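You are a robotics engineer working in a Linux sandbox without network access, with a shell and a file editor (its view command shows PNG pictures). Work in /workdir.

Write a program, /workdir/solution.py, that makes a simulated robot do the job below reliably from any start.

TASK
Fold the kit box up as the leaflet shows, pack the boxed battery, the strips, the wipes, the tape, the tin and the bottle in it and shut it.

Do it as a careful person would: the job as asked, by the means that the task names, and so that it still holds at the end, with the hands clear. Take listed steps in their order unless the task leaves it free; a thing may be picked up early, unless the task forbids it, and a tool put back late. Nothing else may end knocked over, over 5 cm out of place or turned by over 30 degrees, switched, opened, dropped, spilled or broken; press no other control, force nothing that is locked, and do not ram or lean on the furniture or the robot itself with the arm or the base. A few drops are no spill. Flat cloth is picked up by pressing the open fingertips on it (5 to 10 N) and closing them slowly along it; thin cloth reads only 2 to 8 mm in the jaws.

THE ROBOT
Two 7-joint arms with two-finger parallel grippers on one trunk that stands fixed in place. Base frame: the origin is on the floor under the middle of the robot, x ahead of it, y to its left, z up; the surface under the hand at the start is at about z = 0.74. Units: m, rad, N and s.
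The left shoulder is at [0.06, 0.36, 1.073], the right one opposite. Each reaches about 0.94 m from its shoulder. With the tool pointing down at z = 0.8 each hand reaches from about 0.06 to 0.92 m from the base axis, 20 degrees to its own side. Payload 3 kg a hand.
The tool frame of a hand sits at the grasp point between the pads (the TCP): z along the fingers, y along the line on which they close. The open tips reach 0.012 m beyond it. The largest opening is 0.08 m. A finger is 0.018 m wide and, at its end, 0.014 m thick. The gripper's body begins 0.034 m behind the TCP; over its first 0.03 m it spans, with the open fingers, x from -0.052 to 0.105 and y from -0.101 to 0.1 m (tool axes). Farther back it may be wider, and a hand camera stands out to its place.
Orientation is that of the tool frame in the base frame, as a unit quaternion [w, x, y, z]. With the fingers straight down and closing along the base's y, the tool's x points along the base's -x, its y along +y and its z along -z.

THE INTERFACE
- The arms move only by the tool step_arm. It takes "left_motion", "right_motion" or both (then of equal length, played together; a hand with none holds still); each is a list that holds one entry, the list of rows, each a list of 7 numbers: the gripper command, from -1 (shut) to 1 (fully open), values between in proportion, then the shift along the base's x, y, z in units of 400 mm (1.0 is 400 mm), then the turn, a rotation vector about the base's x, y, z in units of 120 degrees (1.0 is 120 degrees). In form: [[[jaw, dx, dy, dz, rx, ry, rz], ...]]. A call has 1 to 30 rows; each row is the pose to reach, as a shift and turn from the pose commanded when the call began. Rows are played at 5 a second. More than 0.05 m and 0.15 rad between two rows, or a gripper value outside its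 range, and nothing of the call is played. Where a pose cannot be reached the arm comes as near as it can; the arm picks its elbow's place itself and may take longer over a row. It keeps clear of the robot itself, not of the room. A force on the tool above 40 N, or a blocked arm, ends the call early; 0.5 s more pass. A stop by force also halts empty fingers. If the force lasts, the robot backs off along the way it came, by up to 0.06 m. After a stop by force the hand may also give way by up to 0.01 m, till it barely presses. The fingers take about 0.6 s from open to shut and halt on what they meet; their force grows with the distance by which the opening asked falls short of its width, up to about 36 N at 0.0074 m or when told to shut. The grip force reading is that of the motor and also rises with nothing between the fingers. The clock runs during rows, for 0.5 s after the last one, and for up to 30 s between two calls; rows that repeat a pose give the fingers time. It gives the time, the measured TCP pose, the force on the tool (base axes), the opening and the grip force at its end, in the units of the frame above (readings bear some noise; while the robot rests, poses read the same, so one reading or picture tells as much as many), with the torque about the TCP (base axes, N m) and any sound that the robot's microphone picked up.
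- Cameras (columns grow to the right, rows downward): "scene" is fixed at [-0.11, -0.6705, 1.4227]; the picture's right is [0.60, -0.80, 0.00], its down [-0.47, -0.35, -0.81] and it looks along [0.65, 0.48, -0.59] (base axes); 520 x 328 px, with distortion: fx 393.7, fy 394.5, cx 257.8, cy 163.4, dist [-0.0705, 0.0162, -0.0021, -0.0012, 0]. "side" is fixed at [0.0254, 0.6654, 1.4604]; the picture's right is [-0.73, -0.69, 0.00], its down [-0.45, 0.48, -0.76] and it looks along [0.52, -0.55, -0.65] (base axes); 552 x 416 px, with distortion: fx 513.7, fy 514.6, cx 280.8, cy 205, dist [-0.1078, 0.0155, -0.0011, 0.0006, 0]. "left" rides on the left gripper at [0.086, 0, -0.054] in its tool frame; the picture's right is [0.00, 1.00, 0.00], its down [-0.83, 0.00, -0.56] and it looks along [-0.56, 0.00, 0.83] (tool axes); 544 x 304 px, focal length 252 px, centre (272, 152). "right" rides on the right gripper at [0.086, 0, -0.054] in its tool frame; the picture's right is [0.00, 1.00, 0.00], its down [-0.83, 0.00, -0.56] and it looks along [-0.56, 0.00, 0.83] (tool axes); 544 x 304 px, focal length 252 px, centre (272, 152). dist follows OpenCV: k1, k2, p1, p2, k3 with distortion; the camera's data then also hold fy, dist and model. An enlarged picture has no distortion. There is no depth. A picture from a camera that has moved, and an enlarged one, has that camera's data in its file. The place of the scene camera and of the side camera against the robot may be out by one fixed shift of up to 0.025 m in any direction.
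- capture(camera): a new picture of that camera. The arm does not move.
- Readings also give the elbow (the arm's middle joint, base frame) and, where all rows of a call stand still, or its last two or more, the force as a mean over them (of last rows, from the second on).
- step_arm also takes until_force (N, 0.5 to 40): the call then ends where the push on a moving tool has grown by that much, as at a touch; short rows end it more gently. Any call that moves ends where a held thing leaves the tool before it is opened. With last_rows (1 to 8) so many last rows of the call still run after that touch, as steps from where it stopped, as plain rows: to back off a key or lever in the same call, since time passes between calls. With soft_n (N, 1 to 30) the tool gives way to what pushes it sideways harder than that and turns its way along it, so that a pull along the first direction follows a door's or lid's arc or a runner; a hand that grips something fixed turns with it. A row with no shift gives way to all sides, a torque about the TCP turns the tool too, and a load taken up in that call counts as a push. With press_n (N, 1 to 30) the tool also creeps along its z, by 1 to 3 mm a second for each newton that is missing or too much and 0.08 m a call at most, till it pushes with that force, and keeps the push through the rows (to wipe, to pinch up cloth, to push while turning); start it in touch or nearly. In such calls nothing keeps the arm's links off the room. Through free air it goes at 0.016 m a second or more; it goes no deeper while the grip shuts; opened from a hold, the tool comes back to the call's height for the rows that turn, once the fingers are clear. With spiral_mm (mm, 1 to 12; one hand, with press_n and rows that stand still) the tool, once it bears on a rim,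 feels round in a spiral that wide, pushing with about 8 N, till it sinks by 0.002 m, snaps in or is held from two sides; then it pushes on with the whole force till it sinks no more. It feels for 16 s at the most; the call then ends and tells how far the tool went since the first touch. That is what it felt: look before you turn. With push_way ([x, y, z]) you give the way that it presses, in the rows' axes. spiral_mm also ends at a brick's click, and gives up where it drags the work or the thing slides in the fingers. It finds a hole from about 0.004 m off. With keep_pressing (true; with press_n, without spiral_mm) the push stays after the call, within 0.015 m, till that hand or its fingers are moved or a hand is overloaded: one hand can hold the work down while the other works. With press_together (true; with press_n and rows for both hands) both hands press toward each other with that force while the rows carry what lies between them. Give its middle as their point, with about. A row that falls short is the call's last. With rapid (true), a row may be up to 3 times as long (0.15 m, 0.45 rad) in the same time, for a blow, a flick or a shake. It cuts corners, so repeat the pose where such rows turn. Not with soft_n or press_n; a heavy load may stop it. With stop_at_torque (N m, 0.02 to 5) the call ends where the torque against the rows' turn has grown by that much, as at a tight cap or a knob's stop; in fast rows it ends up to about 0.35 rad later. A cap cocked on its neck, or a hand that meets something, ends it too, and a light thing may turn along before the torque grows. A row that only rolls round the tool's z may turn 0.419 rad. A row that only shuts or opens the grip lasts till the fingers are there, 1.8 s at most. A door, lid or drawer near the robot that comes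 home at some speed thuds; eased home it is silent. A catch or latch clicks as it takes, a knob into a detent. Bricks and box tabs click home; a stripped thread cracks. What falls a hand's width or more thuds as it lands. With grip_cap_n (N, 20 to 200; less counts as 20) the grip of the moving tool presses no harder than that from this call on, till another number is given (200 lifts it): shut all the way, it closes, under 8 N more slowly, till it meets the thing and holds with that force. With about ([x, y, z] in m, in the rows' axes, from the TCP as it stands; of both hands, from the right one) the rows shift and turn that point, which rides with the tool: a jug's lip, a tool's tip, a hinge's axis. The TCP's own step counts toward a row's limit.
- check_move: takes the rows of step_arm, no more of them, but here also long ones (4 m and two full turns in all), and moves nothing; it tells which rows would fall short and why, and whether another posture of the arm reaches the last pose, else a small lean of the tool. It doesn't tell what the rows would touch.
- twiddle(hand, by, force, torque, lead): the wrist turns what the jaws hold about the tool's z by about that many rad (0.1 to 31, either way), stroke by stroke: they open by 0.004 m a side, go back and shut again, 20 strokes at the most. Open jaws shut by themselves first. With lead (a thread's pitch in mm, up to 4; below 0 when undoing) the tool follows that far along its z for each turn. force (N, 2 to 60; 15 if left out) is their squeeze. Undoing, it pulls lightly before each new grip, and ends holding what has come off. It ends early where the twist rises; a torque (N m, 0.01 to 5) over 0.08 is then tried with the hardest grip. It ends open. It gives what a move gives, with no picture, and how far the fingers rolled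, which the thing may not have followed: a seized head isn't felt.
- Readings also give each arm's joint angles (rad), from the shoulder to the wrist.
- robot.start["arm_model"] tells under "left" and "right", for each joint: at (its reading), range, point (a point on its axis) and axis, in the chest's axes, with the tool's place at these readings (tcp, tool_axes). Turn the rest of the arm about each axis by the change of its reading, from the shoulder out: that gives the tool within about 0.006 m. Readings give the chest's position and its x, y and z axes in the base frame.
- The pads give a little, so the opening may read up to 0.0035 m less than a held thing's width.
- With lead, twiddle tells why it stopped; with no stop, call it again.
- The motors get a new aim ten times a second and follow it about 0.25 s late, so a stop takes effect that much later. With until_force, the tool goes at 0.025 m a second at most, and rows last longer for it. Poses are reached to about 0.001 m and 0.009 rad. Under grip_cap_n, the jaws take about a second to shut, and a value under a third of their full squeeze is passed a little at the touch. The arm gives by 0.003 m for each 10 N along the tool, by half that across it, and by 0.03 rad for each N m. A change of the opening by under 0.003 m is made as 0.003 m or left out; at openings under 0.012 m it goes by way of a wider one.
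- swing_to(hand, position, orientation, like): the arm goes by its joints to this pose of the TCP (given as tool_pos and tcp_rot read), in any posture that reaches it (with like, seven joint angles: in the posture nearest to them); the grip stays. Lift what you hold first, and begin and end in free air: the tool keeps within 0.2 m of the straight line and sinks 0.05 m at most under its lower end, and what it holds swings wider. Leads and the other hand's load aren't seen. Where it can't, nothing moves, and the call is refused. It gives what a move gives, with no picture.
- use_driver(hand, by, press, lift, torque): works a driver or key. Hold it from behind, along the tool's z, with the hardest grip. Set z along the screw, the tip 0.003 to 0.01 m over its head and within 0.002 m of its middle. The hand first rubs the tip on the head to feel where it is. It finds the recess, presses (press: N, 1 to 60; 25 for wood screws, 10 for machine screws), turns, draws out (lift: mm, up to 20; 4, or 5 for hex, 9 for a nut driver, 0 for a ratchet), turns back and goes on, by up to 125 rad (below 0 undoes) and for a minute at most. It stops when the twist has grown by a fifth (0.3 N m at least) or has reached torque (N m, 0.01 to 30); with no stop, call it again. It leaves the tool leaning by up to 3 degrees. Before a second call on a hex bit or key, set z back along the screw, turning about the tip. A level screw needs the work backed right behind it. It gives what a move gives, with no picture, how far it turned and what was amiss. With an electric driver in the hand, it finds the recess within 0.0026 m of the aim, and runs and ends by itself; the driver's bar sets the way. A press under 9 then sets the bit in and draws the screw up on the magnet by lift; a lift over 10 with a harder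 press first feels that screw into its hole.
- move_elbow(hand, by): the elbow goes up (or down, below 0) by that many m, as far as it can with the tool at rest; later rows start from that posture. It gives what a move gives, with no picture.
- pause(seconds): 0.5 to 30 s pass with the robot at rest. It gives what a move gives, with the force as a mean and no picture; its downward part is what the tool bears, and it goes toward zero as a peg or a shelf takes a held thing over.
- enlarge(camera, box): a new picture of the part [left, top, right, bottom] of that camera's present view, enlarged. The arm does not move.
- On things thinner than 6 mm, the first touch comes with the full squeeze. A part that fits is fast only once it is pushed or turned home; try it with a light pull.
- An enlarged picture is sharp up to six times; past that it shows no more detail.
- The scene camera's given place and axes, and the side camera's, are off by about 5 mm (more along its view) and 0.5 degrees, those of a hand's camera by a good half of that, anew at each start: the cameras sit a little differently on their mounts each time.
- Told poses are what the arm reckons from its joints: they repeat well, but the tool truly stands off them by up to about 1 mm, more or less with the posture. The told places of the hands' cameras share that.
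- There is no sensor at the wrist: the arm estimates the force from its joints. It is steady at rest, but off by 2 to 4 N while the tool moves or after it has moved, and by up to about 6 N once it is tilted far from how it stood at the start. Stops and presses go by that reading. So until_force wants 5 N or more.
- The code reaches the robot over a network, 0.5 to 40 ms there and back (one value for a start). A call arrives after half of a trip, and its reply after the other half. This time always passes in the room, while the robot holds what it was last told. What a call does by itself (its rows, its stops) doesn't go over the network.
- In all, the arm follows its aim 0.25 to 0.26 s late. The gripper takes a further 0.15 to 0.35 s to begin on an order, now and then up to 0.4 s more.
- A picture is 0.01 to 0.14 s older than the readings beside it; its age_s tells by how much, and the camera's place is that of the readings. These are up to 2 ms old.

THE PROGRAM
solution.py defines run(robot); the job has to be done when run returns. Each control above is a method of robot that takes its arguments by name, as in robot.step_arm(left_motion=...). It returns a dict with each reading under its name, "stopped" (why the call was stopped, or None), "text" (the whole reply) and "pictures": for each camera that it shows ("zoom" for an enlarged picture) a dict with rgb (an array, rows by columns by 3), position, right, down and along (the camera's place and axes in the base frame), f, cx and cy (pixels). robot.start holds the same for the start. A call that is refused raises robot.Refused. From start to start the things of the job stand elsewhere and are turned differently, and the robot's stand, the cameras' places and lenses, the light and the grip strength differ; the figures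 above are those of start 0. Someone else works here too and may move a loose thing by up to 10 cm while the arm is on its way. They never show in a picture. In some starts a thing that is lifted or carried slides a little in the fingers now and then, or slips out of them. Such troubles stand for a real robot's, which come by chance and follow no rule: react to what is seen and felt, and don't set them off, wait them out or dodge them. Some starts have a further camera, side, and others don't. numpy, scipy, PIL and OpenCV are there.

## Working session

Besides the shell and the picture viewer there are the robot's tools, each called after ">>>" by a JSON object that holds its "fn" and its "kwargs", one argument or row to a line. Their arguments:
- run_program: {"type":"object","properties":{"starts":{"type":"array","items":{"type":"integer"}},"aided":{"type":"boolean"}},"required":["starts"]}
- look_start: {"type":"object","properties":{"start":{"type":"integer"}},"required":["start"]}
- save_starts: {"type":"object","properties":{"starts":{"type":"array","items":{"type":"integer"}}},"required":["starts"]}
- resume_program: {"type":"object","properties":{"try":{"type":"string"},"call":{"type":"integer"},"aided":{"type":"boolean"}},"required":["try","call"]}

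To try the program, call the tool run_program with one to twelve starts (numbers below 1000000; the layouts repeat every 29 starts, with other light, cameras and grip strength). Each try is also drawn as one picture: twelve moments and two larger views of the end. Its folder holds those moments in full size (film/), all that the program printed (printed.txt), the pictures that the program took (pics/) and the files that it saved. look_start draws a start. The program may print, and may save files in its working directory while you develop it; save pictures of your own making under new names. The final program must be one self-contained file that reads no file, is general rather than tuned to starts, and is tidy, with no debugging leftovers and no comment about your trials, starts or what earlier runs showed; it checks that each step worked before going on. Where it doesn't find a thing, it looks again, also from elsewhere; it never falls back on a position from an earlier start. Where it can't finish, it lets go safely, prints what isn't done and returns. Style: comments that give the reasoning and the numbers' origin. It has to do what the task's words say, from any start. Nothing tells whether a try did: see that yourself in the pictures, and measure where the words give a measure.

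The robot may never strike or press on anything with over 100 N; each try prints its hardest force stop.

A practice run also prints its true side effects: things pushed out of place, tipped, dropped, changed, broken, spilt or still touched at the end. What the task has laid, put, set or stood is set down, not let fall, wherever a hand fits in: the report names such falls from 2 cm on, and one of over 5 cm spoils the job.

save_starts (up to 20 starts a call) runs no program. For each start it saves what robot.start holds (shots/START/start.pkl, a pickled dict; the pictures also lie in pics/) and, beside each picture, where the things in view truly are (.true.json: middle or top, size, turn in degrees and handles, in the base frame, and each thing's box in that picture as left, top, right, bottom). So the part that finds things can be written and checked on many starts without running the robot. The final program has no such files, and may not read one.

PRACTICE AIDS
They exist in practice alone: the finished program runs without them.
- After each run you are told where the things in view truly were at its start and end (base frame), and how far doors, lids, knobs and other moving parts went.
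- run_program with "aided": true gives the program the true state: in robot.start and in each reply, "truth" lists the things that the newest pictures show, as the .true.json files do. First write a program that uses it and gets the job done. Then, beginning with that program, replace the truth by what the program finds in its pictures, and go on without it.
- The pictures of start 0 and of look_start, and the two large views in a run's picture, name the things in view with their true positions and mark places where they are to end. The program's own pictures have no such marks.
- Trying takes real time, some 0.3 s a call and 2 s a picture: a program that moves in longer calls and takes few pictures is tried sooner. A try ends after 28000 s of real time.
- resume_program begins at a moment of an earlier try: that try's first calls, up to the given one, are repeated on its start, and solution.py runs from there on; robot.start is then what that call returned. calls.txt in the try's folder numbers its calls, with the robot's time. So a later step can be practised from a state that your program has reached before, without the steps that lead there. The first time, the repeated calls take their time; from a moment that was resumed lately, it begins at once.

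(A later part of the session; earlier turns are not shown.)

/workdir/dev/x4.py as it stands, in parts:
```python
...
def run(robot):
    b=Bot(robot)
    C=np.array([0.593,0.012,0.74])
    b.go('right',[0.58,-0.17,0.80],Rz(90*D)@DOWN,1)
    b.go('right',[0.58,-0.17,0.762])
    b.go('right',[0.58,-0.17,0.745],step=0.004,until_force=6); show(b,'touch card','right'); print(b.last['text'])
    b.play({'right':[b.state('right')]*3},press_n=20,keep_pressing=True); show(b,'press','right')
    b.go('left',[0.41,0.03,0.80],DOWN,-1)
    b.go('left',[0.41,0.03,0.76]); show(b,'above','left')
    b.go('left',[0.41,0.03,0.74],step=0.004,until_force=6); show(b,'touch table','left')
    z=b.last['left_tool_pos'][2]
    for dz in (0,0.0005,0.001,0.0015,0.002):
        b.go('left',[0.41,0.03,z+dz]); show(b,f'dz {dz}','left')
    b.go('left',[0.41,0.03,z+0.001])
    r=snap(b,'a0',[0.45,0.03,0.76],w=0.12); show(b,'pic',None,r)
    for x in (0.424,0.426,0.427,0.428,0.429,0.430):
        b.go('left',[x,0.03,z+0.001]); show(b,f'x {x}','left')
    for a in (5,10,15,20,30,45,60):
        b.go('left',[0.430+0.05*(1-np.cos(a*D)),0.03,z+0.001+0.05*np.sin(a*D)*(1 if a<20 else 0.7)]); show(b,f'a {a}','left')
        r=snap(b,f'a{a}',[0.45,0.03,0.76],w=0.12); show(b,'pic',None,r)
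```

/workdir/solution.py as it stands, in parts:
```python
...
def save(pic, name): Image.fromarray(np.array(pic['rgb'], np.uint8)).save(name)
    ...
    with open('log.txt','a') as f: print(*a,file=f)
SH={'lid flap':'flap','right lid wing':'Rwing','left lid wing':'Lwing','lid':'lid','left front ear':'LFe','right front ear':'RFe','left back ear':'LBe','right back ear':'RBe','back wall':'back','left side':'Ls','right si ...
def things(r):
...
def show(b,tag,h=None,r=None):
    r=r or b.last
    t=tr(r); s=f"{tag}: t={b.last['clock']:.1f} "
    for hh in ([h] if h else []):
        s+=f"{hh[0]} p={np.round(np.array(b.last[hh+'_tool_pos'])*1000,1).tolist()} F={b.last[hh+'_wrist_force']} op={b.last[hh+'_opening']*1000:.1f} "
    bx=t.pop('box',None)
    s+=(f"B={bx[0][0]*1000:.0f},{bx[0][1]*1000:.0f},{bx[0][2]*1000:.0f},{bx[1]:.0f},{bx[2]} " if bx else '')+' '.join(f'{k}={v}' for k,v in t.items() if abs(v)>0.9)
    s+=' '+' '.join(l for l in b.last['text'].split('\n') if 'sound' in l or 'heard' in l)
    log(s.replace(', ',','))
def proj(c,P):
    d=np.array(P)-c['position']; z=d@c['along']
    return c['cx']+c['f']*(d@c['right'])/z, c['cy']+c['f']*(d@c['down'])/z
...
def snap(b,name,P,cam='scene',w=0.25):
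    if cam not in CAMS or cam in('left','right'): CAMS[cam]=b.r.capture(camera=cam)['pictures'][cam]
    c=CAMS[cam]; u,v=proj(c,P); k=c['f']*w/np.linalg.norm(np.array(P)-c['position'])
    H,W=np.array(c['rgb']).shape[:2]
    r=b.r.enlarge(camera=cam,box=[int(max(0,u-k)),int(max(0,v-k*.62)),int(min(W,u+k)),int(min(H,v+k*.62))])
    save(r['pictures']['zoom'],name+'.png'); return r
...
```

```bash
cd /workdir
cat > dev/core.py <<'E'
import numpy as np
import cv2
from scipy.spatial.transform import Rotation

DEG = np.pi / 180
TIP = np.array([0.0, 0.0, 12.0])


def turn(axis, degrees):
    return Rotation.from_rotvec(np.array(axis, float) * degrees * DEG).as_matrix()


def sin(a):
    return np.sin(a * DEG)


def cos(a):
    return np.cos(a * DEG)


def heading(a):
    return np.array([cos(a), sin(a), 0.0])


def attitude(camera, lean=0.0, toward=0.0):
    """Fingers down, the camera side facing `camera`; the hand's top then leans `toward` (headings, degrees)."""
    x, z = heading(camera), np.array([0.0, 0.0, -1.0])
    return turn(heading(toward + 90), lean) @ np.column_stack([x, np.cross(z, x), z])


def jaw_for(opening):
    return float(np.clip(opening / 40.0 - 1, -1, 1))


class Frame:
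    def __init__(self, x, y, yaw, mirror=False, z=740.0):
        self.origin, self.yaw, self.mirror = np.array([x, y, z], float), yaw, mirror
        self.axes = turn([0, 0, 1], yaw) @ np.diag([-1.0 if mirror else 1.0, 1, 1])
        self.flip = np.diag([1, -1.0 if mirror else 1.0, 1])

    def point(self, p):
        return self.origin + self.axes @ np.array(p, float)

    def local(self, p):
        return self.axes.T @ (np.array(p, float) - self.origin)

    def way(self, d):
        return [float(a) for a in self.axes @ np.array(d, float)]

    def pose(self, p, R, part=TIP):
        """TCP pose that puts the tool's point `part` at p."""
        return self.point(np.array(p, float) - R @ np.array(part, float)), self.axes @ R @ self.flip

    def unpose(self, pose, part=TIP):
        R = self.axes.T @ pose[1] @ self.flip
        return self.local(pose[0]) + R @ np.array(part, float), R


class Arms:
    def __init__(self, robot):
        self.robot, self.last = robot, robot.start
        self.aim = {h: self.pose(h) for h in ('left', 'right')}
        self.jaw = {h: jaw_for(self.opening(h)) for h in ('left', 'right')}
        self.unsure = set()

    def pose(self, hand):
        w, x, y, z = self.last[hand + '_tcp_rot']
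        return np.array(self.last[hand + '_tool_pos']) * 1000, Rotation.from_quat([x, y, z, w]).as_matrix()

    def opening(self, hand):
        return self.last[hand + '_opening'] * 1000

    def force(self, hand):
        return np.array(self.last[hand + '_wrist_force'], float)

    def route(self, hand, poses, opening=None, step=40.0, twist=8.0):
        """Rows through the poses, at most `step` mm and `twist` degrees apart."""
        (p0, R0), rows, jaw = self.aim[hand], [], self.jaw[hand] if opening is None else jaw_for(opening)
        for pose in poses:
            p, R = pose[:2]
            jaw = jaw_for(pose[2]) if len(pose) > 2 else jaw
            w = Rotation.from_matrix(R @ R0.T).as_rotvec()
            n = int(max(1, np.ceil(np.linalg.norm(p - p0) / step), np.ceil(np.linalg.norm(w) / DEG / twist)))
            rows += [(p0 + (p - p0) * k / n, Rotation.from_rotvec(w * k / n).as_matrix() @ R0, jaw) for k in range(1, n + 1)]
            p0, R0 = p, R
        return rows

    def play(self, routes, **options):
        n = max(len(r) for r in routes.values())
        routes = {h: r + [r[-1]] * (n - len(r)) for h, r in routes.items()}
        done = 0
        while done < n:
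            end, motions = min(n, done + 30), {}
            for hand, rows in routes.items():
                p0, R0 = self.aim[hand]
                motions[hand] = [[j, *((p - p0) / 400), *(Rotation.from_matrix(R @ R0.T).as_rotvec() / (120 * DEG))]
                                 for p, R, j in rows[done:end]]
                wide = [k for k, row in enumerate(motions[hand]) if np.abs(row[1:]).max() > 0.99]
                end = min([end] + [done + k for k in wide])
            self.last = self.robot.step_arm(**{h + '_motion': [[[float(a) for a in row] for row in m[:end - done]]]
                                               for h, m in motions.items()}, **options)
            for hand, rows in routes.items():
                p, R, self.jaw[hand] = rows[end - 1]
                self.aim[hand] = (p, R)
                if 'press_n' in options:
                    way = np.array(options.get('push_way', R[:, 2]))
                    self.aim[hand] = (p + way * (way @ (self.pose(hand)[0] - p) - 0.25 * way @ self.force(hand)), R)
                    self.unsure.add(hand)
                if self.last['stopped']:
                    self.aim[hand] = self.pose(hand)
                    self.unsure.add(hand)
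            if self.last['stopped']:
                return False
            done = end
        return True

    def move(self, hand, *poses, opening=None, step=40.0, twist=8.0, free=False, **options):
        ok = self.play({hand: self.route(hand, poses or [self.aim[hand]], opening, step, twist)}, **options)
        if free and ok:
            self.resync(hand)
        return ok

    def resync(self, hand):
        if hand in self.unsure or np.linalg.norm(self.pose(hand)[0] - self.aim[hand][0]) > 1.5:
            self.aim[hand] = self.pose(hand)
            self.unsure.discard(hand)

    def pause(self, seconds):
        self.last = self.robot.pause(seconds=seconds)
E
cat > dev/dbg.py <<'E'
import pickle, copy, time
from PIL import Image
def log(*a):
    with open('log.txt','a') as f: print(*a,file=f)
SH={'lid flap':'flap','right lid wing':'Rwing','left lid wing':'Lwing','lid':'lid','left front ear':'LFe','right front ear':'RFe','left back ear':'LBe','right back ear':'RBe','back wall':'back','left side':'Ls','right side':'Rs','front wall':'front','wall top':'top','inner wall':'inner'}
def things(r):
    t=r.get('truth') or []
    return t['things'] if isinstance(t,dict) else t
def tr(r):
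    o={}
    for x in things(r):
        n=x['name']
        if n=='kit box': o['box']=(x['centre'],x['yaw'],x['tilt'])
        elif 'now' in x: o[SH[n[8:]]]=x['now']
    return o
class Spy:
    """counts calls, keeps the newest reply and the program state before each call"""
    def __init__(s,robot,n0=0,states=None):
        s._r=robot; s.n=n0; s.start=robot.start; s.Refused=robot.Refused; s.reply=robot.start; s.states=states or {}; s.job=None
    def mark(s):
        if s.job is not None:
            a=s.job.arms
            s.states[s.n]=copy.deepcopy(dict(aim=a.aim,jaw=a.jaw,unsure=a.unsure,job={k:v for k,v in s.job.__dict__.items() if k not in('arms','robot','eyes')}))
    def __getattr__(s,name):
        f=getattr(s._r,name)
        def call(**kw):
            s.mark(); r=f(**kw); s.n+=1; s.reply=r
            if r.get('stopped'): log(f'   #{s.n} STOP',r['stopped'][:130].replace('the force on the tool changed by as much as was asked; the commanded pose now lies on the row\'s line, as far','touch'))
            for l in r.get('text','').split('\n'):
                if any(w in l.lower() for w in('sound','heard','short','click','thud')): log(f'   #{s.n} {l[:200]}')
            return r
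        return call
    def dump(s):
        s.mark(); pickle.dump(s.states,open('states.pkl','wb'))
def show(job,tag,*hands,keys=None):
    a=job.arms; spy=a.robot; t=tr(spy.reply); s=f"#{spy.n} {tag}: t={a.last['clock']:.0f} "
    for h in hands:
        p,R=job.box.unpose(a.pose(h)); F=job.box.axes.T@a.force(h)
        s+=f"{h[0]}({p[0]:.1f},{p[1]:.1f},{p[2]:.1f}) F({F[0]:.0f},{F[1]:.0f},{F[2]:.0f}) op{a.opening(h):.0f} "
    bx=t.pop('box',None)
    s+=(f"B={bx[0][0]*1000:.0f},{bx[0][1]*1000:.0f},{bx[0][2]*1000:.0f},{bx[1]:.0f},{bx[2]} " if bx else '')+' '.join(f'{k}={v:.0f}' for k,v in t.items() if abs(v)>1.5)
    log(s)
def dproj(c,P):
    d=np.array(P)/1000-c['position']; z=d@c['along']
    return c['cx']+c['f']*(d@c['right'])/z, c['cy']+c['f']*(d@c['down'])/z
SNAPS=[]
def snap(job,P,cam='scene',w=200,tag=''):
    spy=job.arms.robot
    if not hasattr(job,'cams'): job.cams={}
    if cam not in job.cams or cam in('left','right'):
        c=spy.capture(camera=cam)['pictures'][cam]; job.cams[cam]={k:v for k,v in c.items() if k!='rgb'}; job.cams[cam]['shape']=np.array(c['rgb']).shape
    c=job.cams[cam]; P=job.box.point(P); u,v=dproj(c,P); k=c['f']*w/1000/np.linalg.norm(P/1000-c['position']); H,W=c['shape'][:2]
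    r=spy.enlarge(camera=cam,box=[int(max(0,u-k)),int(max(0,v-k*.62)),int(min(W,u+k)),int(min(H,v+k*.62))])
    im=cv2.resize(np.array(r['pictures']['zoom']['rgb'],np.uint8),(480,300),interpolation=cv2.INTER_AREA)
    cv2.putText(im,f'#{spy.n} {tag}',(4,16),0,0.55,(255,255,0),1,cv2.LINE_AA); SNAPS.append(im); return r
def sheet(ims,name,cols=3):
    ims=list(ims)
    if not ims: return
    while len(ims)%cols and len(ims)>cols: ims.append(ims[0]*0)
    Image.fromarray(np.vstack([np.hstack(ims[i:i+cols]) for i in range(0,len(ims),cols)])).save(name)
def true_frame(r):
    """box pose from the truth, yaw refined with the pivots of parts hinged on the floor"""
    T={x['name']:x for x in things(r)}; b=T['kit box']; c=np.array(b['centre'][:2])*1000; yaw=b['yaw']
    P={'left side':(-106.5,0),'right side':(106.5,0),'front wall':(0,-89),'back wall':(0,89)}
    num=0; den=1/0.29**2
    for n,q in P.items():
        x=T.get('kit box '+n)
        if x:
            d=np.array(x['pivot'][:2])*1000-c; e=(np.degrees(np.arctan2(d[1],d[0])-np.arctan2(q[1],q[0]))-yaw+180)%360-180
            w=(np.hypot(*q)*np.pi/180/0.41)**2; num+=w*e; den+=w
    yaw+=num/den
    return Frame(c[0],c[1],yaw,mirror=abs((yaw+180)%360-180)<90)
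def harness(robot,make,body,resume=None):
    n0,states=0,None
    if resume:
        states={k:v for k,v in pickle.load(open(f'/workdir/runs/{resume[0]}/states.pkl','rb')).items() if k<=resume[1]}; n0=resume[1]
    spy=Spy(robot,n0,states); job=make(spy)
    if resume:
        st=copy.deepcopy(states[n0]); a=job.arms; a.aim,a.jaw,a.unsure=st['aim'],st['jaw'],st['unsure']; job.__dict__.update(st['job'])
        if 'left_tool_pos' not in robot.start: pass
    spy.job=job
    try: body(job)
    finally:
        spy.dump(); sheet(SNAPS,'s.png')
E
cat > dev/mk.sh <<'E'
#!/bin/bash
# usage: mk.sh files... ; builds solution.py
cd /workdir; cat dev/core.py dev/dbg.py "$@" > solution.py; python3 -c "import ast;ast.parse(open('solution.py').read())"; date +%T
E
cat > dev/last.sh <<'E'
#!/bin/bash
cd /workdir; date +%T; d=$(ls -d runs/* | tail -1); echo $d; cat $d/log.txt; grep -A12 Traceback $d/printed.txt; cp $d/s.png tmp/s.png 2>/dev/null; true
E
chmod +x dev/*.sh
cat > dev/job.py <<'E'
class Job:
    def __init__(self, robot):
        self.robot, self.arms = robot, Arms(robot)

    def locate(self):
        self.box = true_frame(self.robot.reply)
        self.F, self.B = ('right', 'left') if self.box.mirror else ('left', 'right')

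    def tip(self, hand, part=TIP):
        return self.box.unpose(self.arms.aim[hand], part)

    def lift(self, hand, height=110):
        p, R = self.tip(hand)
        self.arms.move(hand, self.box.pose([p[0], p[1], max(p[2], height)], R), free=True)

    def over(self, hand, p, R, opening=None, height=110, part=TIP):
        """To p from above, by way of the travelling height."""
        q, Q = self.tip(hand)
        at = self.box.pose
        above = np.array(p, float) - R @ (np.array(part) - TIP)
        above[2] = max(height, above[2])
        self.arms.move(hand, at([q[0], q[1], max(q[2], height)], Q), at(above, R) + ((opening,) if opening is not None else ()), free=True)
        self.arms.move(hand, at(p, R, part), step=30, free=True)

    def hold(self, hand, u, v, R, opening=0, push=18, top=3):
        low = max((R @ [a, b, 0])[2] for a in (-9, 9) for b in (-opening / 2 - 13, opening / 2 + 13))
        self.over(hand, [u, v, top + low + 5], R, opening)
        self.arms.move(hand, self.box.pose([u, v, top + low - 4], R), step=4, until_force=6)
        self.arms.play({hand: self.arms.route(hand, [self.arms.aim[hand]] * 3)}, press_n=push, keep_pressing=True, push_way=[0, 0, -1])

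    def fold_flat(self, hand, hinge, out, length, R, angle, hold=6):
        """hinge: point on the crease; out: heading from the crease to the free edge."""
        arms, at, o, up = self.arms, self.box.pose, heading(out), np.array([0, 0, 1.0])
        hinge = np.array([hinge[0], hinge[1], 0.0])
        inward = R.T @ -o
        part = TIP + np.array([9, 13, 0]) * np.round(inward)
        way = self.box.way(-o)
        self.over(hand, hinge + o * (length + 6) + up * 5, R, 0, part=part)
        arms.move(hand, at(hinge + o * (length + 6) - up * 3, R, part), step=4, until_force=6)
        arms.move(hand, at(self.tip(hand, part)[0] - o * 3, R, part))
        show(self, 'down', hand)
        arms.play({hand: arms.route(hand, [arms.aim[hand]] * 8)}, press_n=13, push_way=way)
        show(self, 'preload', hand)
        p = self.tip(hand, part)[0]
        arc = [at(p + up * length * sin(a) - o * length * (1 - cos(a)), R, part) for a in list(np.arange(1, 10, 1.25)) + list(np.arange(10, 33, 2)) + [32] * 4]
        arms.play({hand: arms.route(hand, arc)}, press_n=13, push_way=way)
        show(self, 'lifted', hand)
        q = self.box.unpose(arms.pose(hand), part)[0]
        hinge += o * ((q - hinge) @ o - length * cos(32))
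        show(self, f'shift {hinge}')
        arms.move(hand, at(q + o * 3 + up * 8, R, part), at(hinge + o * (length + 6) + up * (q[2] + 8), R, part), step=10, free=True)
        arms.move(hand, at(hinge + o * (length + 2) + up * 1.5, R, part), step=15)
        show(self, 'again', hand)
        p = self.tip(hand, part)[0]
        arc = [at(p + up * length * (sin(a) - sin(14)) - o * length * (cos(14) - cos(a)), R, part) for a in [14] * 5 + list(range(16, 61, 4))]
        arms.play({hand: arms.route(hand, arc)}, press_n=8, push_way=way)
        show(self, '60', hand)
        r = length - 13
        arc = [at(hinge + o * (length * cos(a) + 1.5) + up * (length * sin(a) - 11.5), R, part) for a in (68, 76, 84)]
        arc += [at(hinge + o * (r * cos(a) + 1.5 * sin(a)) + up * (1.5 + r * sin(a) - 1.5 * cos(a)), R, part) for a in np.linspace(92, angle, 7)]
        arms.move(hand, *arc)
        show(self, 'folded', hand)
        arms.pause(hold)
        arms.move(hand, *arc[-2:2:-2], at(hinge + o * 25 + up * r, R, part), free=True)
        show(self, 'released', hand)
E
cat > dev/x.py <<'E'
def body(j):
    j.locate(); F,B=j.F,j.B
    j.hold(B,0,55,attitude(0,12,90)); j.locate()
    snap(j,[100,0,20]); show(j,'held',B)
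    j.fold_flat(F,[106.5,-65],0,50,attitude(-90),140)
    snap(j,[0,0,20]); j.locate()
    j.fold_flat(F,[-106.5,-65],180,50,attitude(-90),140)
    snap(j,[0,0,20]); show(j,'end',F,B)
def run(robot): harness(robot,Job,body)
E
dev/mk.sh dev/job.py dev/x.py
```

```text
19:10:21
```

```bash
cd /workdir; cat > dev/layouts.py <<'E'
import pickle,json,numpy as np,cv2
from PIL import Image
def remap(c,X,Y,z):
    P=np.stack([X,Y,X*0+z],-1)-np.array(c['position']); Z=P@np.array(c['along']); x=(P@np.array(c['right']))/Z; y=(P@np.array(c['down']))/Z
    if 'dist' in c:
        k1,k2,p1,p2,k3=c['dist']; r=np.minimum(x*x+y*y,2); k=1+k1*r+k2*r*r
        x,y=x*k+2*p1*x*y+p2*(r+2*x*x),y*k+p1*(r+2*y*y)+2*p2*x*y
    return cv2.remap(np.array(c['rgb'],np.uint8),(c['cx']+c['f']*x-.5).astype('f4'),(c['cy']+c.get('fy',c['f'])*y-.5).astype('f4'),cv2.INTER_LINEAR)
X,Y=np.meshgrid(np.arange(1.05,0.1,-0.005),np.arange(0.65,-0.7,-0.005),indexing='ij')
ims=[]
for s in range(29):
    d=pickle.load(open(f'shots/{s}/start.pkl','rb'))
    im=remap(d['pictures']['scene'],X,Y,0.74)
    for x in (0.3,0.5,0.7,0.9): im[int((1.05-x)/.005),::4]=(255,0,0)
    cv2.putText(im,str(s),(3,14),0,0.5,(255,255,0),2); ims.append(im)
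ims.append(ims[0]*0)
Image.fromarray(np.vstack([np.hstack(ims[i:i+6]) for i in range(0,30,6)])).save('tmp/l.png')
E
python3 dev/layouts.py
```

```text
(no output)
```

View /workdir/tmp/l.png

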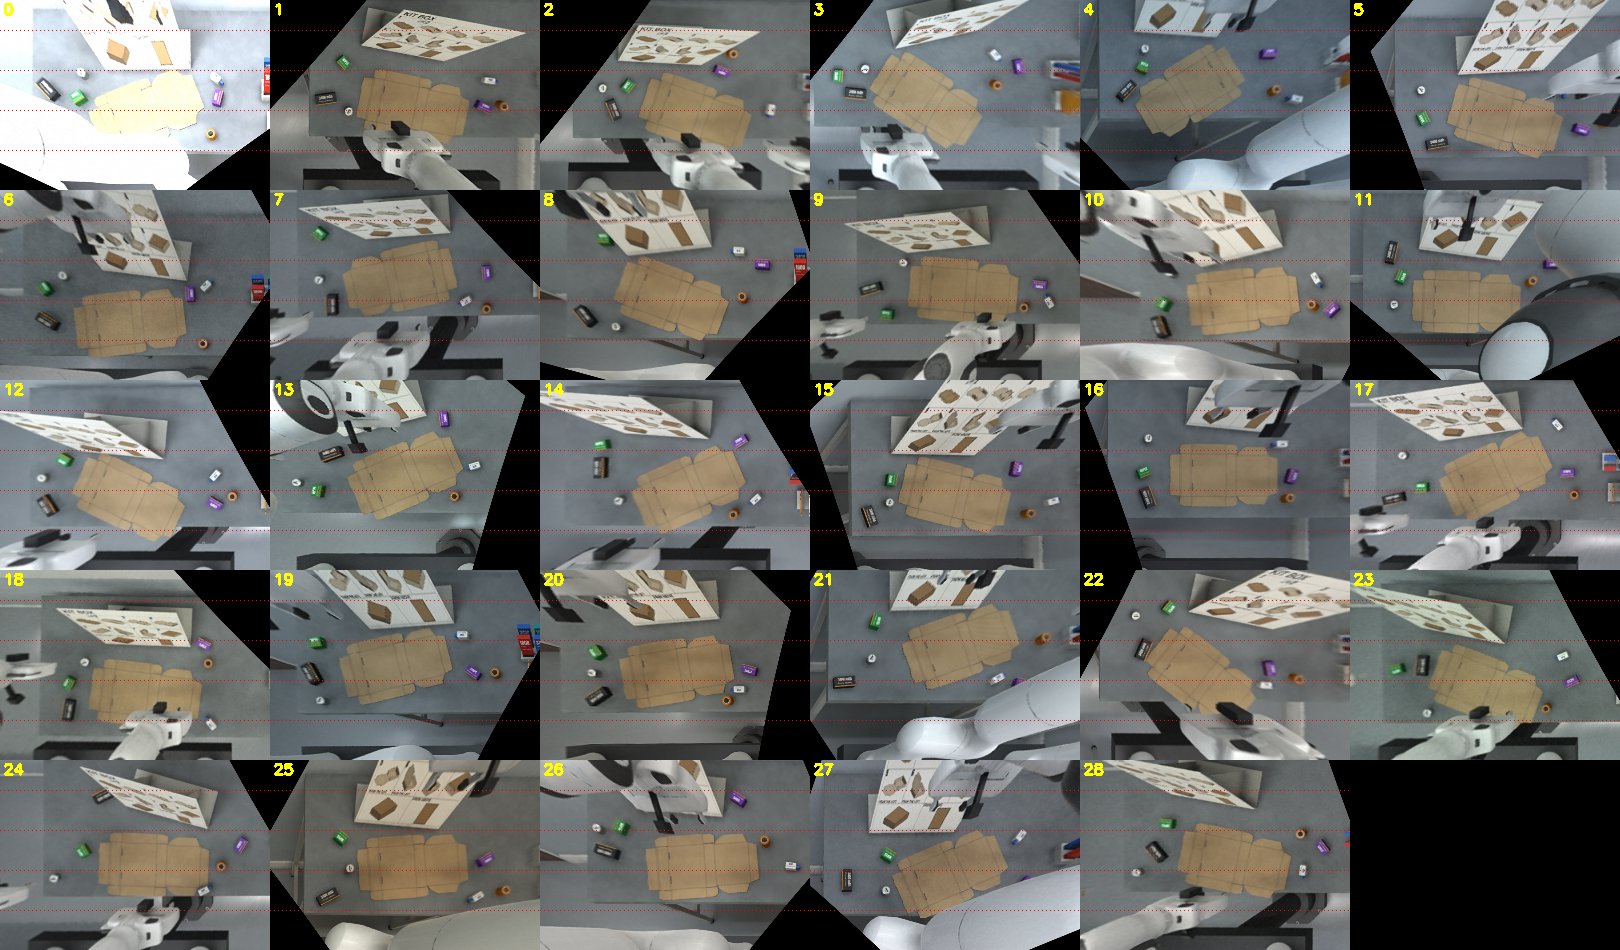

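```bash
cd /workdir; ls; cat dev/core.py
```

```text
dev
pics
runs
shots
solution.py
start0
tmp
import numpy as np
import cv2
from scipy.spatial.transform import Rotation

DEG = np.pi / 180
TIP = np.array([0.0, 0.0, 12.0])


def turn(axis, degrees):
    return Rotation.from_rotvec(np.array(axis, float) * degrees * DEG).as_matrix()


def sin(a):
    return np.sin(a * DEG)


def cos(a):
    return np.cos(a * DEG)


def heading(a):
    return np.array([cos(a), sin(a), 0.0])


def attitude(camera, lean=0.0, toward=0.0):
    """Fingers down, the camera side facing `camera`; the hand's top then leans `toward` (headings, degrees)."""
    x, z = heading(camera), np.array([0.0, 0.0, -1.0])
    return turn(heading(toward + 90), lean) @ np.column_stack([x, np.cross(z, x), z])


def jaw_for(opening):
    return float(np.clip(opening / 40.0 - 1, -1, 1))


class Frame:
    def __init__(self, x, y, yaw, mirror=False, z=740.0):
        self.origin, self.yaw, self.mirror = np.array([x, y, z], float), yaw, mirror
        self.axes = turn([0, 0, 1], yaw) @ np.diag([-1.0 if mirror else 1.0, 1, 1])
        self.flip = np.diag([1, -1.0 if mirror else 1.0, 1])

    def point(self, p):
        return self.origin + self.axes @ np.array(p, float)

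    def local(self, p):
        return self.axes.T @ (np.array(p, float) - self.origin)

    def way(self, d):
        return [float(a) for a in self.axes @ np.array(d, float)]

    def pose(self, p, R, part=TIP):
        """TCP pose that puts the tool's point `part` at p."""
        return self.point(np.array(p, float) - R @ np.array(part, float)), self.axes @ R @ self.flip

    def unpose(self, pose, part=TIP):
        R = self.axes.T @ pose[1] @ self.flip
        return self.local(pose[0]) + R @ np.array(part, float), R


class Arms:
    def __init__(self, robot):
        self.robot, self.last = robot, robot.start
        self.aim = {h: self.pose(h) for h in ('left', 'right')}
        self.jaw = {h: jaw_for(self.opening(h)) for h in ('left', 'right')}
        self.unsure = set()

    def pose(self, hand):
        w, x, y, z = self.last[hand + '_tcp_rot']
        return np.array(self.last[hand + '_tool_pos']) * 1000, Rotation.from_quat([x, y, z, w]).as_matrix()

    def opening(self, hand):
        return self.last[hand + '_opening'] * 1000

    def force(self, hand):
        return np.array(self.last[hand + '_wrist_force'], float)

    def route(self, hand, poses, opening=None, step=40.0, twist=8.0):
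        """Rows through the poses, at most `step` mm and `twist` degrees apart."""
        (p0, R0), rows, jaw = self.aim[hand], [], self.jaw[hand] if opening is None else jaw_for(opening)
        for pose in poses:
            p, R = pose[:2]
            jaw = jaw_for(pose[2]) if len(pose) > 2 else jaw
            w = Rotation.from_matrix(R @ R0.T).as_rotvec()
            n = int(max(1, np.ceil(np.linalg.norm(p - p0) / step), np.ceil(np.linalg.norm(w) / DEG / twist)))
            rows += [(p0 + (p - p0) * k / n, Rotation.from_rotvec(w * k / n).as_matrix() @ R0, jaw) for k in range(1, n + 1)]
            p0, R0 = p, R
        return rows

    def play(self, routes, **options):
        n = max(len(r) for r in routes.values())
        routes = {h: r + [r[-1]] * (n - len(r)) for h, r in routes.items()}
        done = 0
        while done < n:
            end, motions = min(n, done + 30), {}
            for hand, rows in routes.items():
                p0, R0 = self.aim[hand]
                motions[hand] = [[j, *((p - p0) / 400), *(Rotation.from_matrix(R @ R0.T).as_rotvec() / (120 * DEG))]
                                 for p, R, j in rows[done:end]]
                wide = [k for k, row in enumerate(motions[hand]) if np.abs(row[1:]).max() > 0.99]
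                end = min([end] + [done + k for k in wide])
            self.last = self.robot.step_arm(**{h + '_motion': [[[float(a) for a in row] for row in m[:end - done]]]
                                               for h, m in motions.items()}, **options)
            for hand, rows in routes.items():
                p, R, self.jaw[hand] = rows[end - 1]
                self.aim[hand] = (p, R)
                if 'press_n' in options:
                    way = np.array(options.get('push_way', R[:, 2]))
                    self.aim[hand] = (p + way * (way @ (self.pose(hand)[0] - p) - 0.25 * way @ self.force(hand)), R)
                    self.unsure.add(hand)
                if self.last['stopped']:
                    self.aim[hand] = self.pose(hand)
                    self.unsure.add(hand)
            if self.last['stopped']:
                return False
            done = end
        return True

    def move(self, hand, *poses, opening=None, step=40.0, twist=8.0, free=False, **options):
        ok = self.play({hand: self.route(hand, poses or [self.aim[hand]], opening, step, twist)}, **options)
        if free and ok:
            self.resync(hand)
        return ok

    def resync(self, hand):
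        if hand in self.unsure or np.linalg.norm(self.pose(hand)[0] - self.aim[hand][0]) > 1.5:
            self.aim[hand] = self.pose(hand)
            self.unsure.discard(hand)

    def pause(self, seconds):
        self.last = self.robot.pause(seconds=seconds)
```

```bash
cd /workdir; cat dev/dbg.py; echo ------; cat dev/job.py; echo ------; cat dev/x.py; echo -----; cat dev/mk.sh dev/last.sh
```

```text
import pickle, copy, time
from PIL import Image
def log(*a):
    with open('log.txt','a') as f: print(*a,file=f)
SH={'lid flap':'flap','right lid wing':'Rwing','left lid wing':'Lwing','lid':'lid','left front ear':'LFe','right front ear':'RFe','left back ear':'LBe','right back ear':'RBe','back wall':'back','left side':'Ls','right side':'Rs','front wall':'front','wall top':'top','inner wall':'inner'}
def things(r):
    t=r.get('truth') or []
    return t['things'] if isinstance(t,dict) else t
def tr(r):
    o={}
    for x in things(r):
        n=x['name']
        if n=='kit box': o['box']=(x['centre'],x['yaw'],x['tilt'])
        elif 'now' in x: o[SH[n[8:]]]=x['now']
    return o
class Spy:
    """counts calls, keeps the newest reply and the program state before each call"""
    def __init__(s,robot,n0=0,states=None):
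        s._r=robot; s.n=n0; s.start=robot.start; s.Refused=robot.Refused; s.reply=robot.start; s.states=states or {}; s.job=None
    def mark(s):
        if s.job is not None:
            a=s.job.arms
            s.states[s.n]=copy.deepcopy(dict(aim=a.aim,jaw=a.jaw,unsure=a.unsure,job={k:v for k,v in s.job.__dict__.items() if k not in('arms','robot','eyes')}))
    def __getattr__(s,name):
        f=getattr(s._r,name)
        def call(**kw):
            s.mark(); r=f(**kw); s.n+=1; s.reply=r
            if r.get('stopped'): log(f'   #{s.n} STOP',r['stopped'][:130].replace('the force on the tool changed by as much as was asked; the commanded pose now lies on the row\'s line, as far','touch'))
            for l in r.get('text','').split('\n'):
                if any(w in l.lower() for w in('sound','heard','short','click','thud')): log(f'   #{s.n} {l[:200]}')
            return r
        return call
    def dump(s):
        s.mark(); pickle.dump(s.states,open('states.pkl','wb'))
def show(job,tag,*hands,keys=None):
    a=job.arms; spy=a.robot; t=tr(spy.reply); s=f"#{spy.n} {tag}: t={a.last['clock']:.0f} "
    for h in hands:
        p,R=job.box.unpose(a.pose(h)); F=job.box.axes.T@a.force(h)
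        s+=f"{h[0]}({p[0]:.1f},{p[1]:.1f},{p[2]:.1f}) F({F[0]:.0f},{F[1]:.0f},{F[2]:.0f}) op{a.opening(h):.0f} "
    bx=t.pop('box',None)
    s+=(f"B={bx[0][0]*1000:.0f},{bx[0][1]*1000:.0f},{bx[0][2]*1000:.0f},{bx[1]:.0f},{bx[2]} " if bx else '')+' '.join(f'{k}={v:.0f}' for k,v in t.items() if abs(v)>1.5)
    log(s)
def dproj(c,P):
    d=np.array(P)/1000-c['position']; z=d@c['along']
    return c['cx']+c['f']*(d@c['right'])/z, c['cy']+c['f']*(d@c['down'])/z
SNAPS=[]
def snap(job,P,cam='scene',w=200,tag=''):
    spy=job.arms.robot
    if not hasattr(job,'cams'): job.cams={}
    if cam not in job.cams or cam in('left','right'):
        c=spy.capture(camera=cam)['pictures'][cam]; job.cams[cam]={k:v for k,v in c.items() if k!='rgb'}; job.cams[cam]['shape']=np.array(c['rgb']).shape
    c=job.cams[cam]; P=job.box.point(P); u,v=dproj(c,P); k=c['f']*w/1000/np.linalg.norm(P/1000-c['position']); H,W=c['shape'][:2]
    r=spy.enlarge(camera=cam,box=[int(max(0,u-k)),int(max(0,v-k*.62)),int(min(W,u+k)),int(min(H,v+k*.62))])
    im=cv2.resize(np.array(r['pictures']['zoom']['rgb'],np.uint8),(480,300),interpolation=cv2.INTER_AREA)
    cv2.putText(im,f'#{spy.n} {tag}',(4,16),0,0.55,(255,255,0),1,cv2.LINE_AA); SNAPS.append(im); return r
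def sheet(ims,name,cols=3):
    ims=list(ims)
    if not ims: return
    while len(ims)%cols and len(ims)>cols: ims.append(ims[0]*0)
    Image.fromarray(np.vstack([np.hstack(ims[i:i+cols]) for i in range(0,len(ims),cols)])).save(name)
def true_frame(r):
    """box pose from the truth, yaw refined with the pivots of parts hinged on the floor"""
    T={x['name']:x for x in things(r)}; b=T['kit box']; c=np.array(b['centre'][:2])*1000; yaw=b['yaw']
    P={'left side':(-106.5,0),'right side':(106.5,0),'front wall':(0,-89),'back wall':(0,89)}
    num=0; den=1/0.29**2
    for n,q in P.items():
        x=T.get('kit box '+n)
        if x:
            d=np.array(x['pivot'][:2])*1000-c; e=(np.degrees(np.arctan2(d[1],d[0])-np.arctan2(q[1],q[0]))-yaw+180)%360-180
            w=(np.hypot(*q)*np.pi/180/0.41)**2; num+=w*e; den+=w
    yaw+=num/den
    return Frame(c[0],c[1],yaw,mirror=abs((yaw+180)%360-180)<90)
def harness(robot,make,body,resume=None):
    n0,states=0,None
    if resume:
        states={k:v for k,v in pickle.load(open(f'/workdir/runs/{resume[0]}/states.pkl','rb')).items() if k<=resume[1]}; n0=resume[1]
    spy=Spy(robot,n0,states); job=make(spy)
    if resume:
        st=copy.deepcopy(states[n0]); a=job.arms; a.aim,a.jaw,a.unsure=st['aim'],st['jaw'],st['unsure']; job.__dict__.update(st['job'])
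        if 'left_tool_pos' not in robot.start: pass
    spy.job=job
    try: body(job)
    finally:
        spy.dump(); sheet(SNAPS,'s.png')
------
class Job:
    def __init__(self, robot):
        self.robot, self.arms = robot, Arms(robot)

    def locate(self):
        self.box = true_frame(self.robot.reply)
        self.F, self.B = ('right', 'left') if self.box.mirror else ('left', 'right')

    def tip(self, hand, part=TIP):
        return self.box.unpose(self.arms.aim[hand], part)

    def lift(self, hand, height=110):
        p, R = self.tip(hand)
        self.arms.move(hand, self.box.pose([p[0], p[1], max(p[2], height)], R), free=True)

    def over(self, hand, p, R, opening=None, height=110, part=TIP):
        """To p from above, by way of the travelling height."""
        q, Q = self.tip(hand)
        at = self.box.pose
        above = np.array(p, float) - R @ (np.array(part) - TIP)
        above[2] = max(height, above[2])
        self.arms.move(hand, at([q[0], q[1], max(q[2], height)], Q), at(above, R) + ((opening,) if opening is not None else ()), free=True)
        self.arms.move(hand, at(p, R, part), step=30, free=True)

    def hold(self, hand, u, v, R, opening=0, push=18, top=3):
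        low = max((R @ [a, b, 0])[2] for a in (-9, 9) for b in (-opening / 2 - 13, opening / 2 + 13))
        self.over(hand, [u, v, top + low + 5], R, opening)
        self.arms.move(hand, self.box.pose([u, v, top + low - 4], R), step=4, until_force=6)
        self.arms.play({hand: self.arms.route(hand, [self.arms.aim[hand]] * 3)}, press_n=push, keep_pressing=True, push_way=[0, 0, -1])

    def fold_flat(self, hand, hinge, out, length, R, angle, hold=6):
        """hinge: point on the crease; out: heading from the crease to the free edge."""
        arms, at, o, up = self.arms, self.box.pose, heading(out), np.array([0, 0, 1.0])
        hinge = np.array([hinge[0], hinge[1], 0.0])
        inward = R.T @ -o
        part = TIP + np.array([9, 13, 0]) * np.round(inward)
        way = self.box.way(-o)
        self.over(hand, hinge + o * (length + 6) + up * 5, R, 0, part=part)
        arms.move(hand, at(hinge + o * (length + 6) - up * 3, R, part), step=4, until_force=6)
        arms.move(hand, at(self.tip(hand, part)[0] - o * 3, R, part))
        show(self, 'down', hand)
        arms.play({hand: arms.route(hand, [arms.aim[hand]] * 8)}, press_n=13, push_way=way)
        show(self, 'preload', hand)
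        p = self.tip(hand, part)[0]
        arc = [at(p + up * length * sin(a) - o * length * (1 - cos(a)), R, part) for a in list(np.arange(1, 10, 1.25)) + list(np.arange(10, 33, 2)) + [32] * 4]
        arms.play({hand: arms.route(hand, arc)}, press_n=13, push_way=way)
        show(self, 'lifted', hand)
        q = self.box.unpose(arms.pose(hand), part)[0]
        hinge += o * ((q - hinge) @ o - length * cos(32))
        show(self, f'shift {hinge}')
        arms.move(hand, at(q + o * 3 + up * 8, R, part), at(hinge + o * (length + 6) + up * (q[2] + 8), R, part), step=10, free=True)
        arms.move(hand, at(hinge + o * (length + 2) + up * 1.5, R, part), step=15)
        show(self, 'again', hand)
        p = self.tip(hand, part)[0]
        arc = [at(p + up * length * (sin(a) - sin(14)) - o * length * (cos(14) - cos(a)), R, part) for a in [14] * 5 + list(range(16, 61, 4))]
        arms.play({hand: arms.route(hand, arc)}, press_n=8, push_way=way)
        show(self, '60', hand)
        r = length - 13
        arc = [at(hinge + o * (length * cos(a) + 1.5) + up * (length * sin(a) - 11.5), R, part) for a in (68, 76, 84)]
        arc += [at(hinge + o * (r * cos(a) + 1.5 * sin(a)) + up * (1.5 + r * sin(a) - 1.5 * cos(a)), R, part) for a in np.linspace(92, angle, 7)]
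        arms.move(hand, *arc)
        show(self, 'folded', hand)
        arms.pause(hold)
        arms.move(hand, *arc[-2:2:-2], at(hinge + o * 25 + up * r, R, part), free=True)
        show(self, 'released', hand)
------
def body(j):
    j.locate(); F,B=j.F,j.B
    j.hold(B,0,55,attitude(0,12,90)); j.locate()
    snap(j,[100,0,20]); show(j,'held',B)
    j.fold_flat(F,[106.5,-65],0,50,attitude(-90),140)
    snap(j,[0,0,20]); j.locate()
    j.fold_flat(F,[-106.5,-65],180,50,attitude(-90),140)
    snap(j,[0,0,20]); show(j,'end',F,B)
def run(robot): harness(robot,Job,body)
-----
#!/bin/bash
# usage: mk.sh files... ; builds solution.py
cd /workdir; cat dev/core.py dev/dbg.py "$@" > solution.py; python3 -c "import ast;ast.parse(open('solution.py').read())"; date +%T
#!/bin/bash
cd /workdir; date +%T; d=$(ls -d runs/* | tail -1); echo $d; cat $d/log.txt; grep -A12 Traceback $d/printed.txt; cp $d/s.png tmp/s.png 2>/dev/null; true
```

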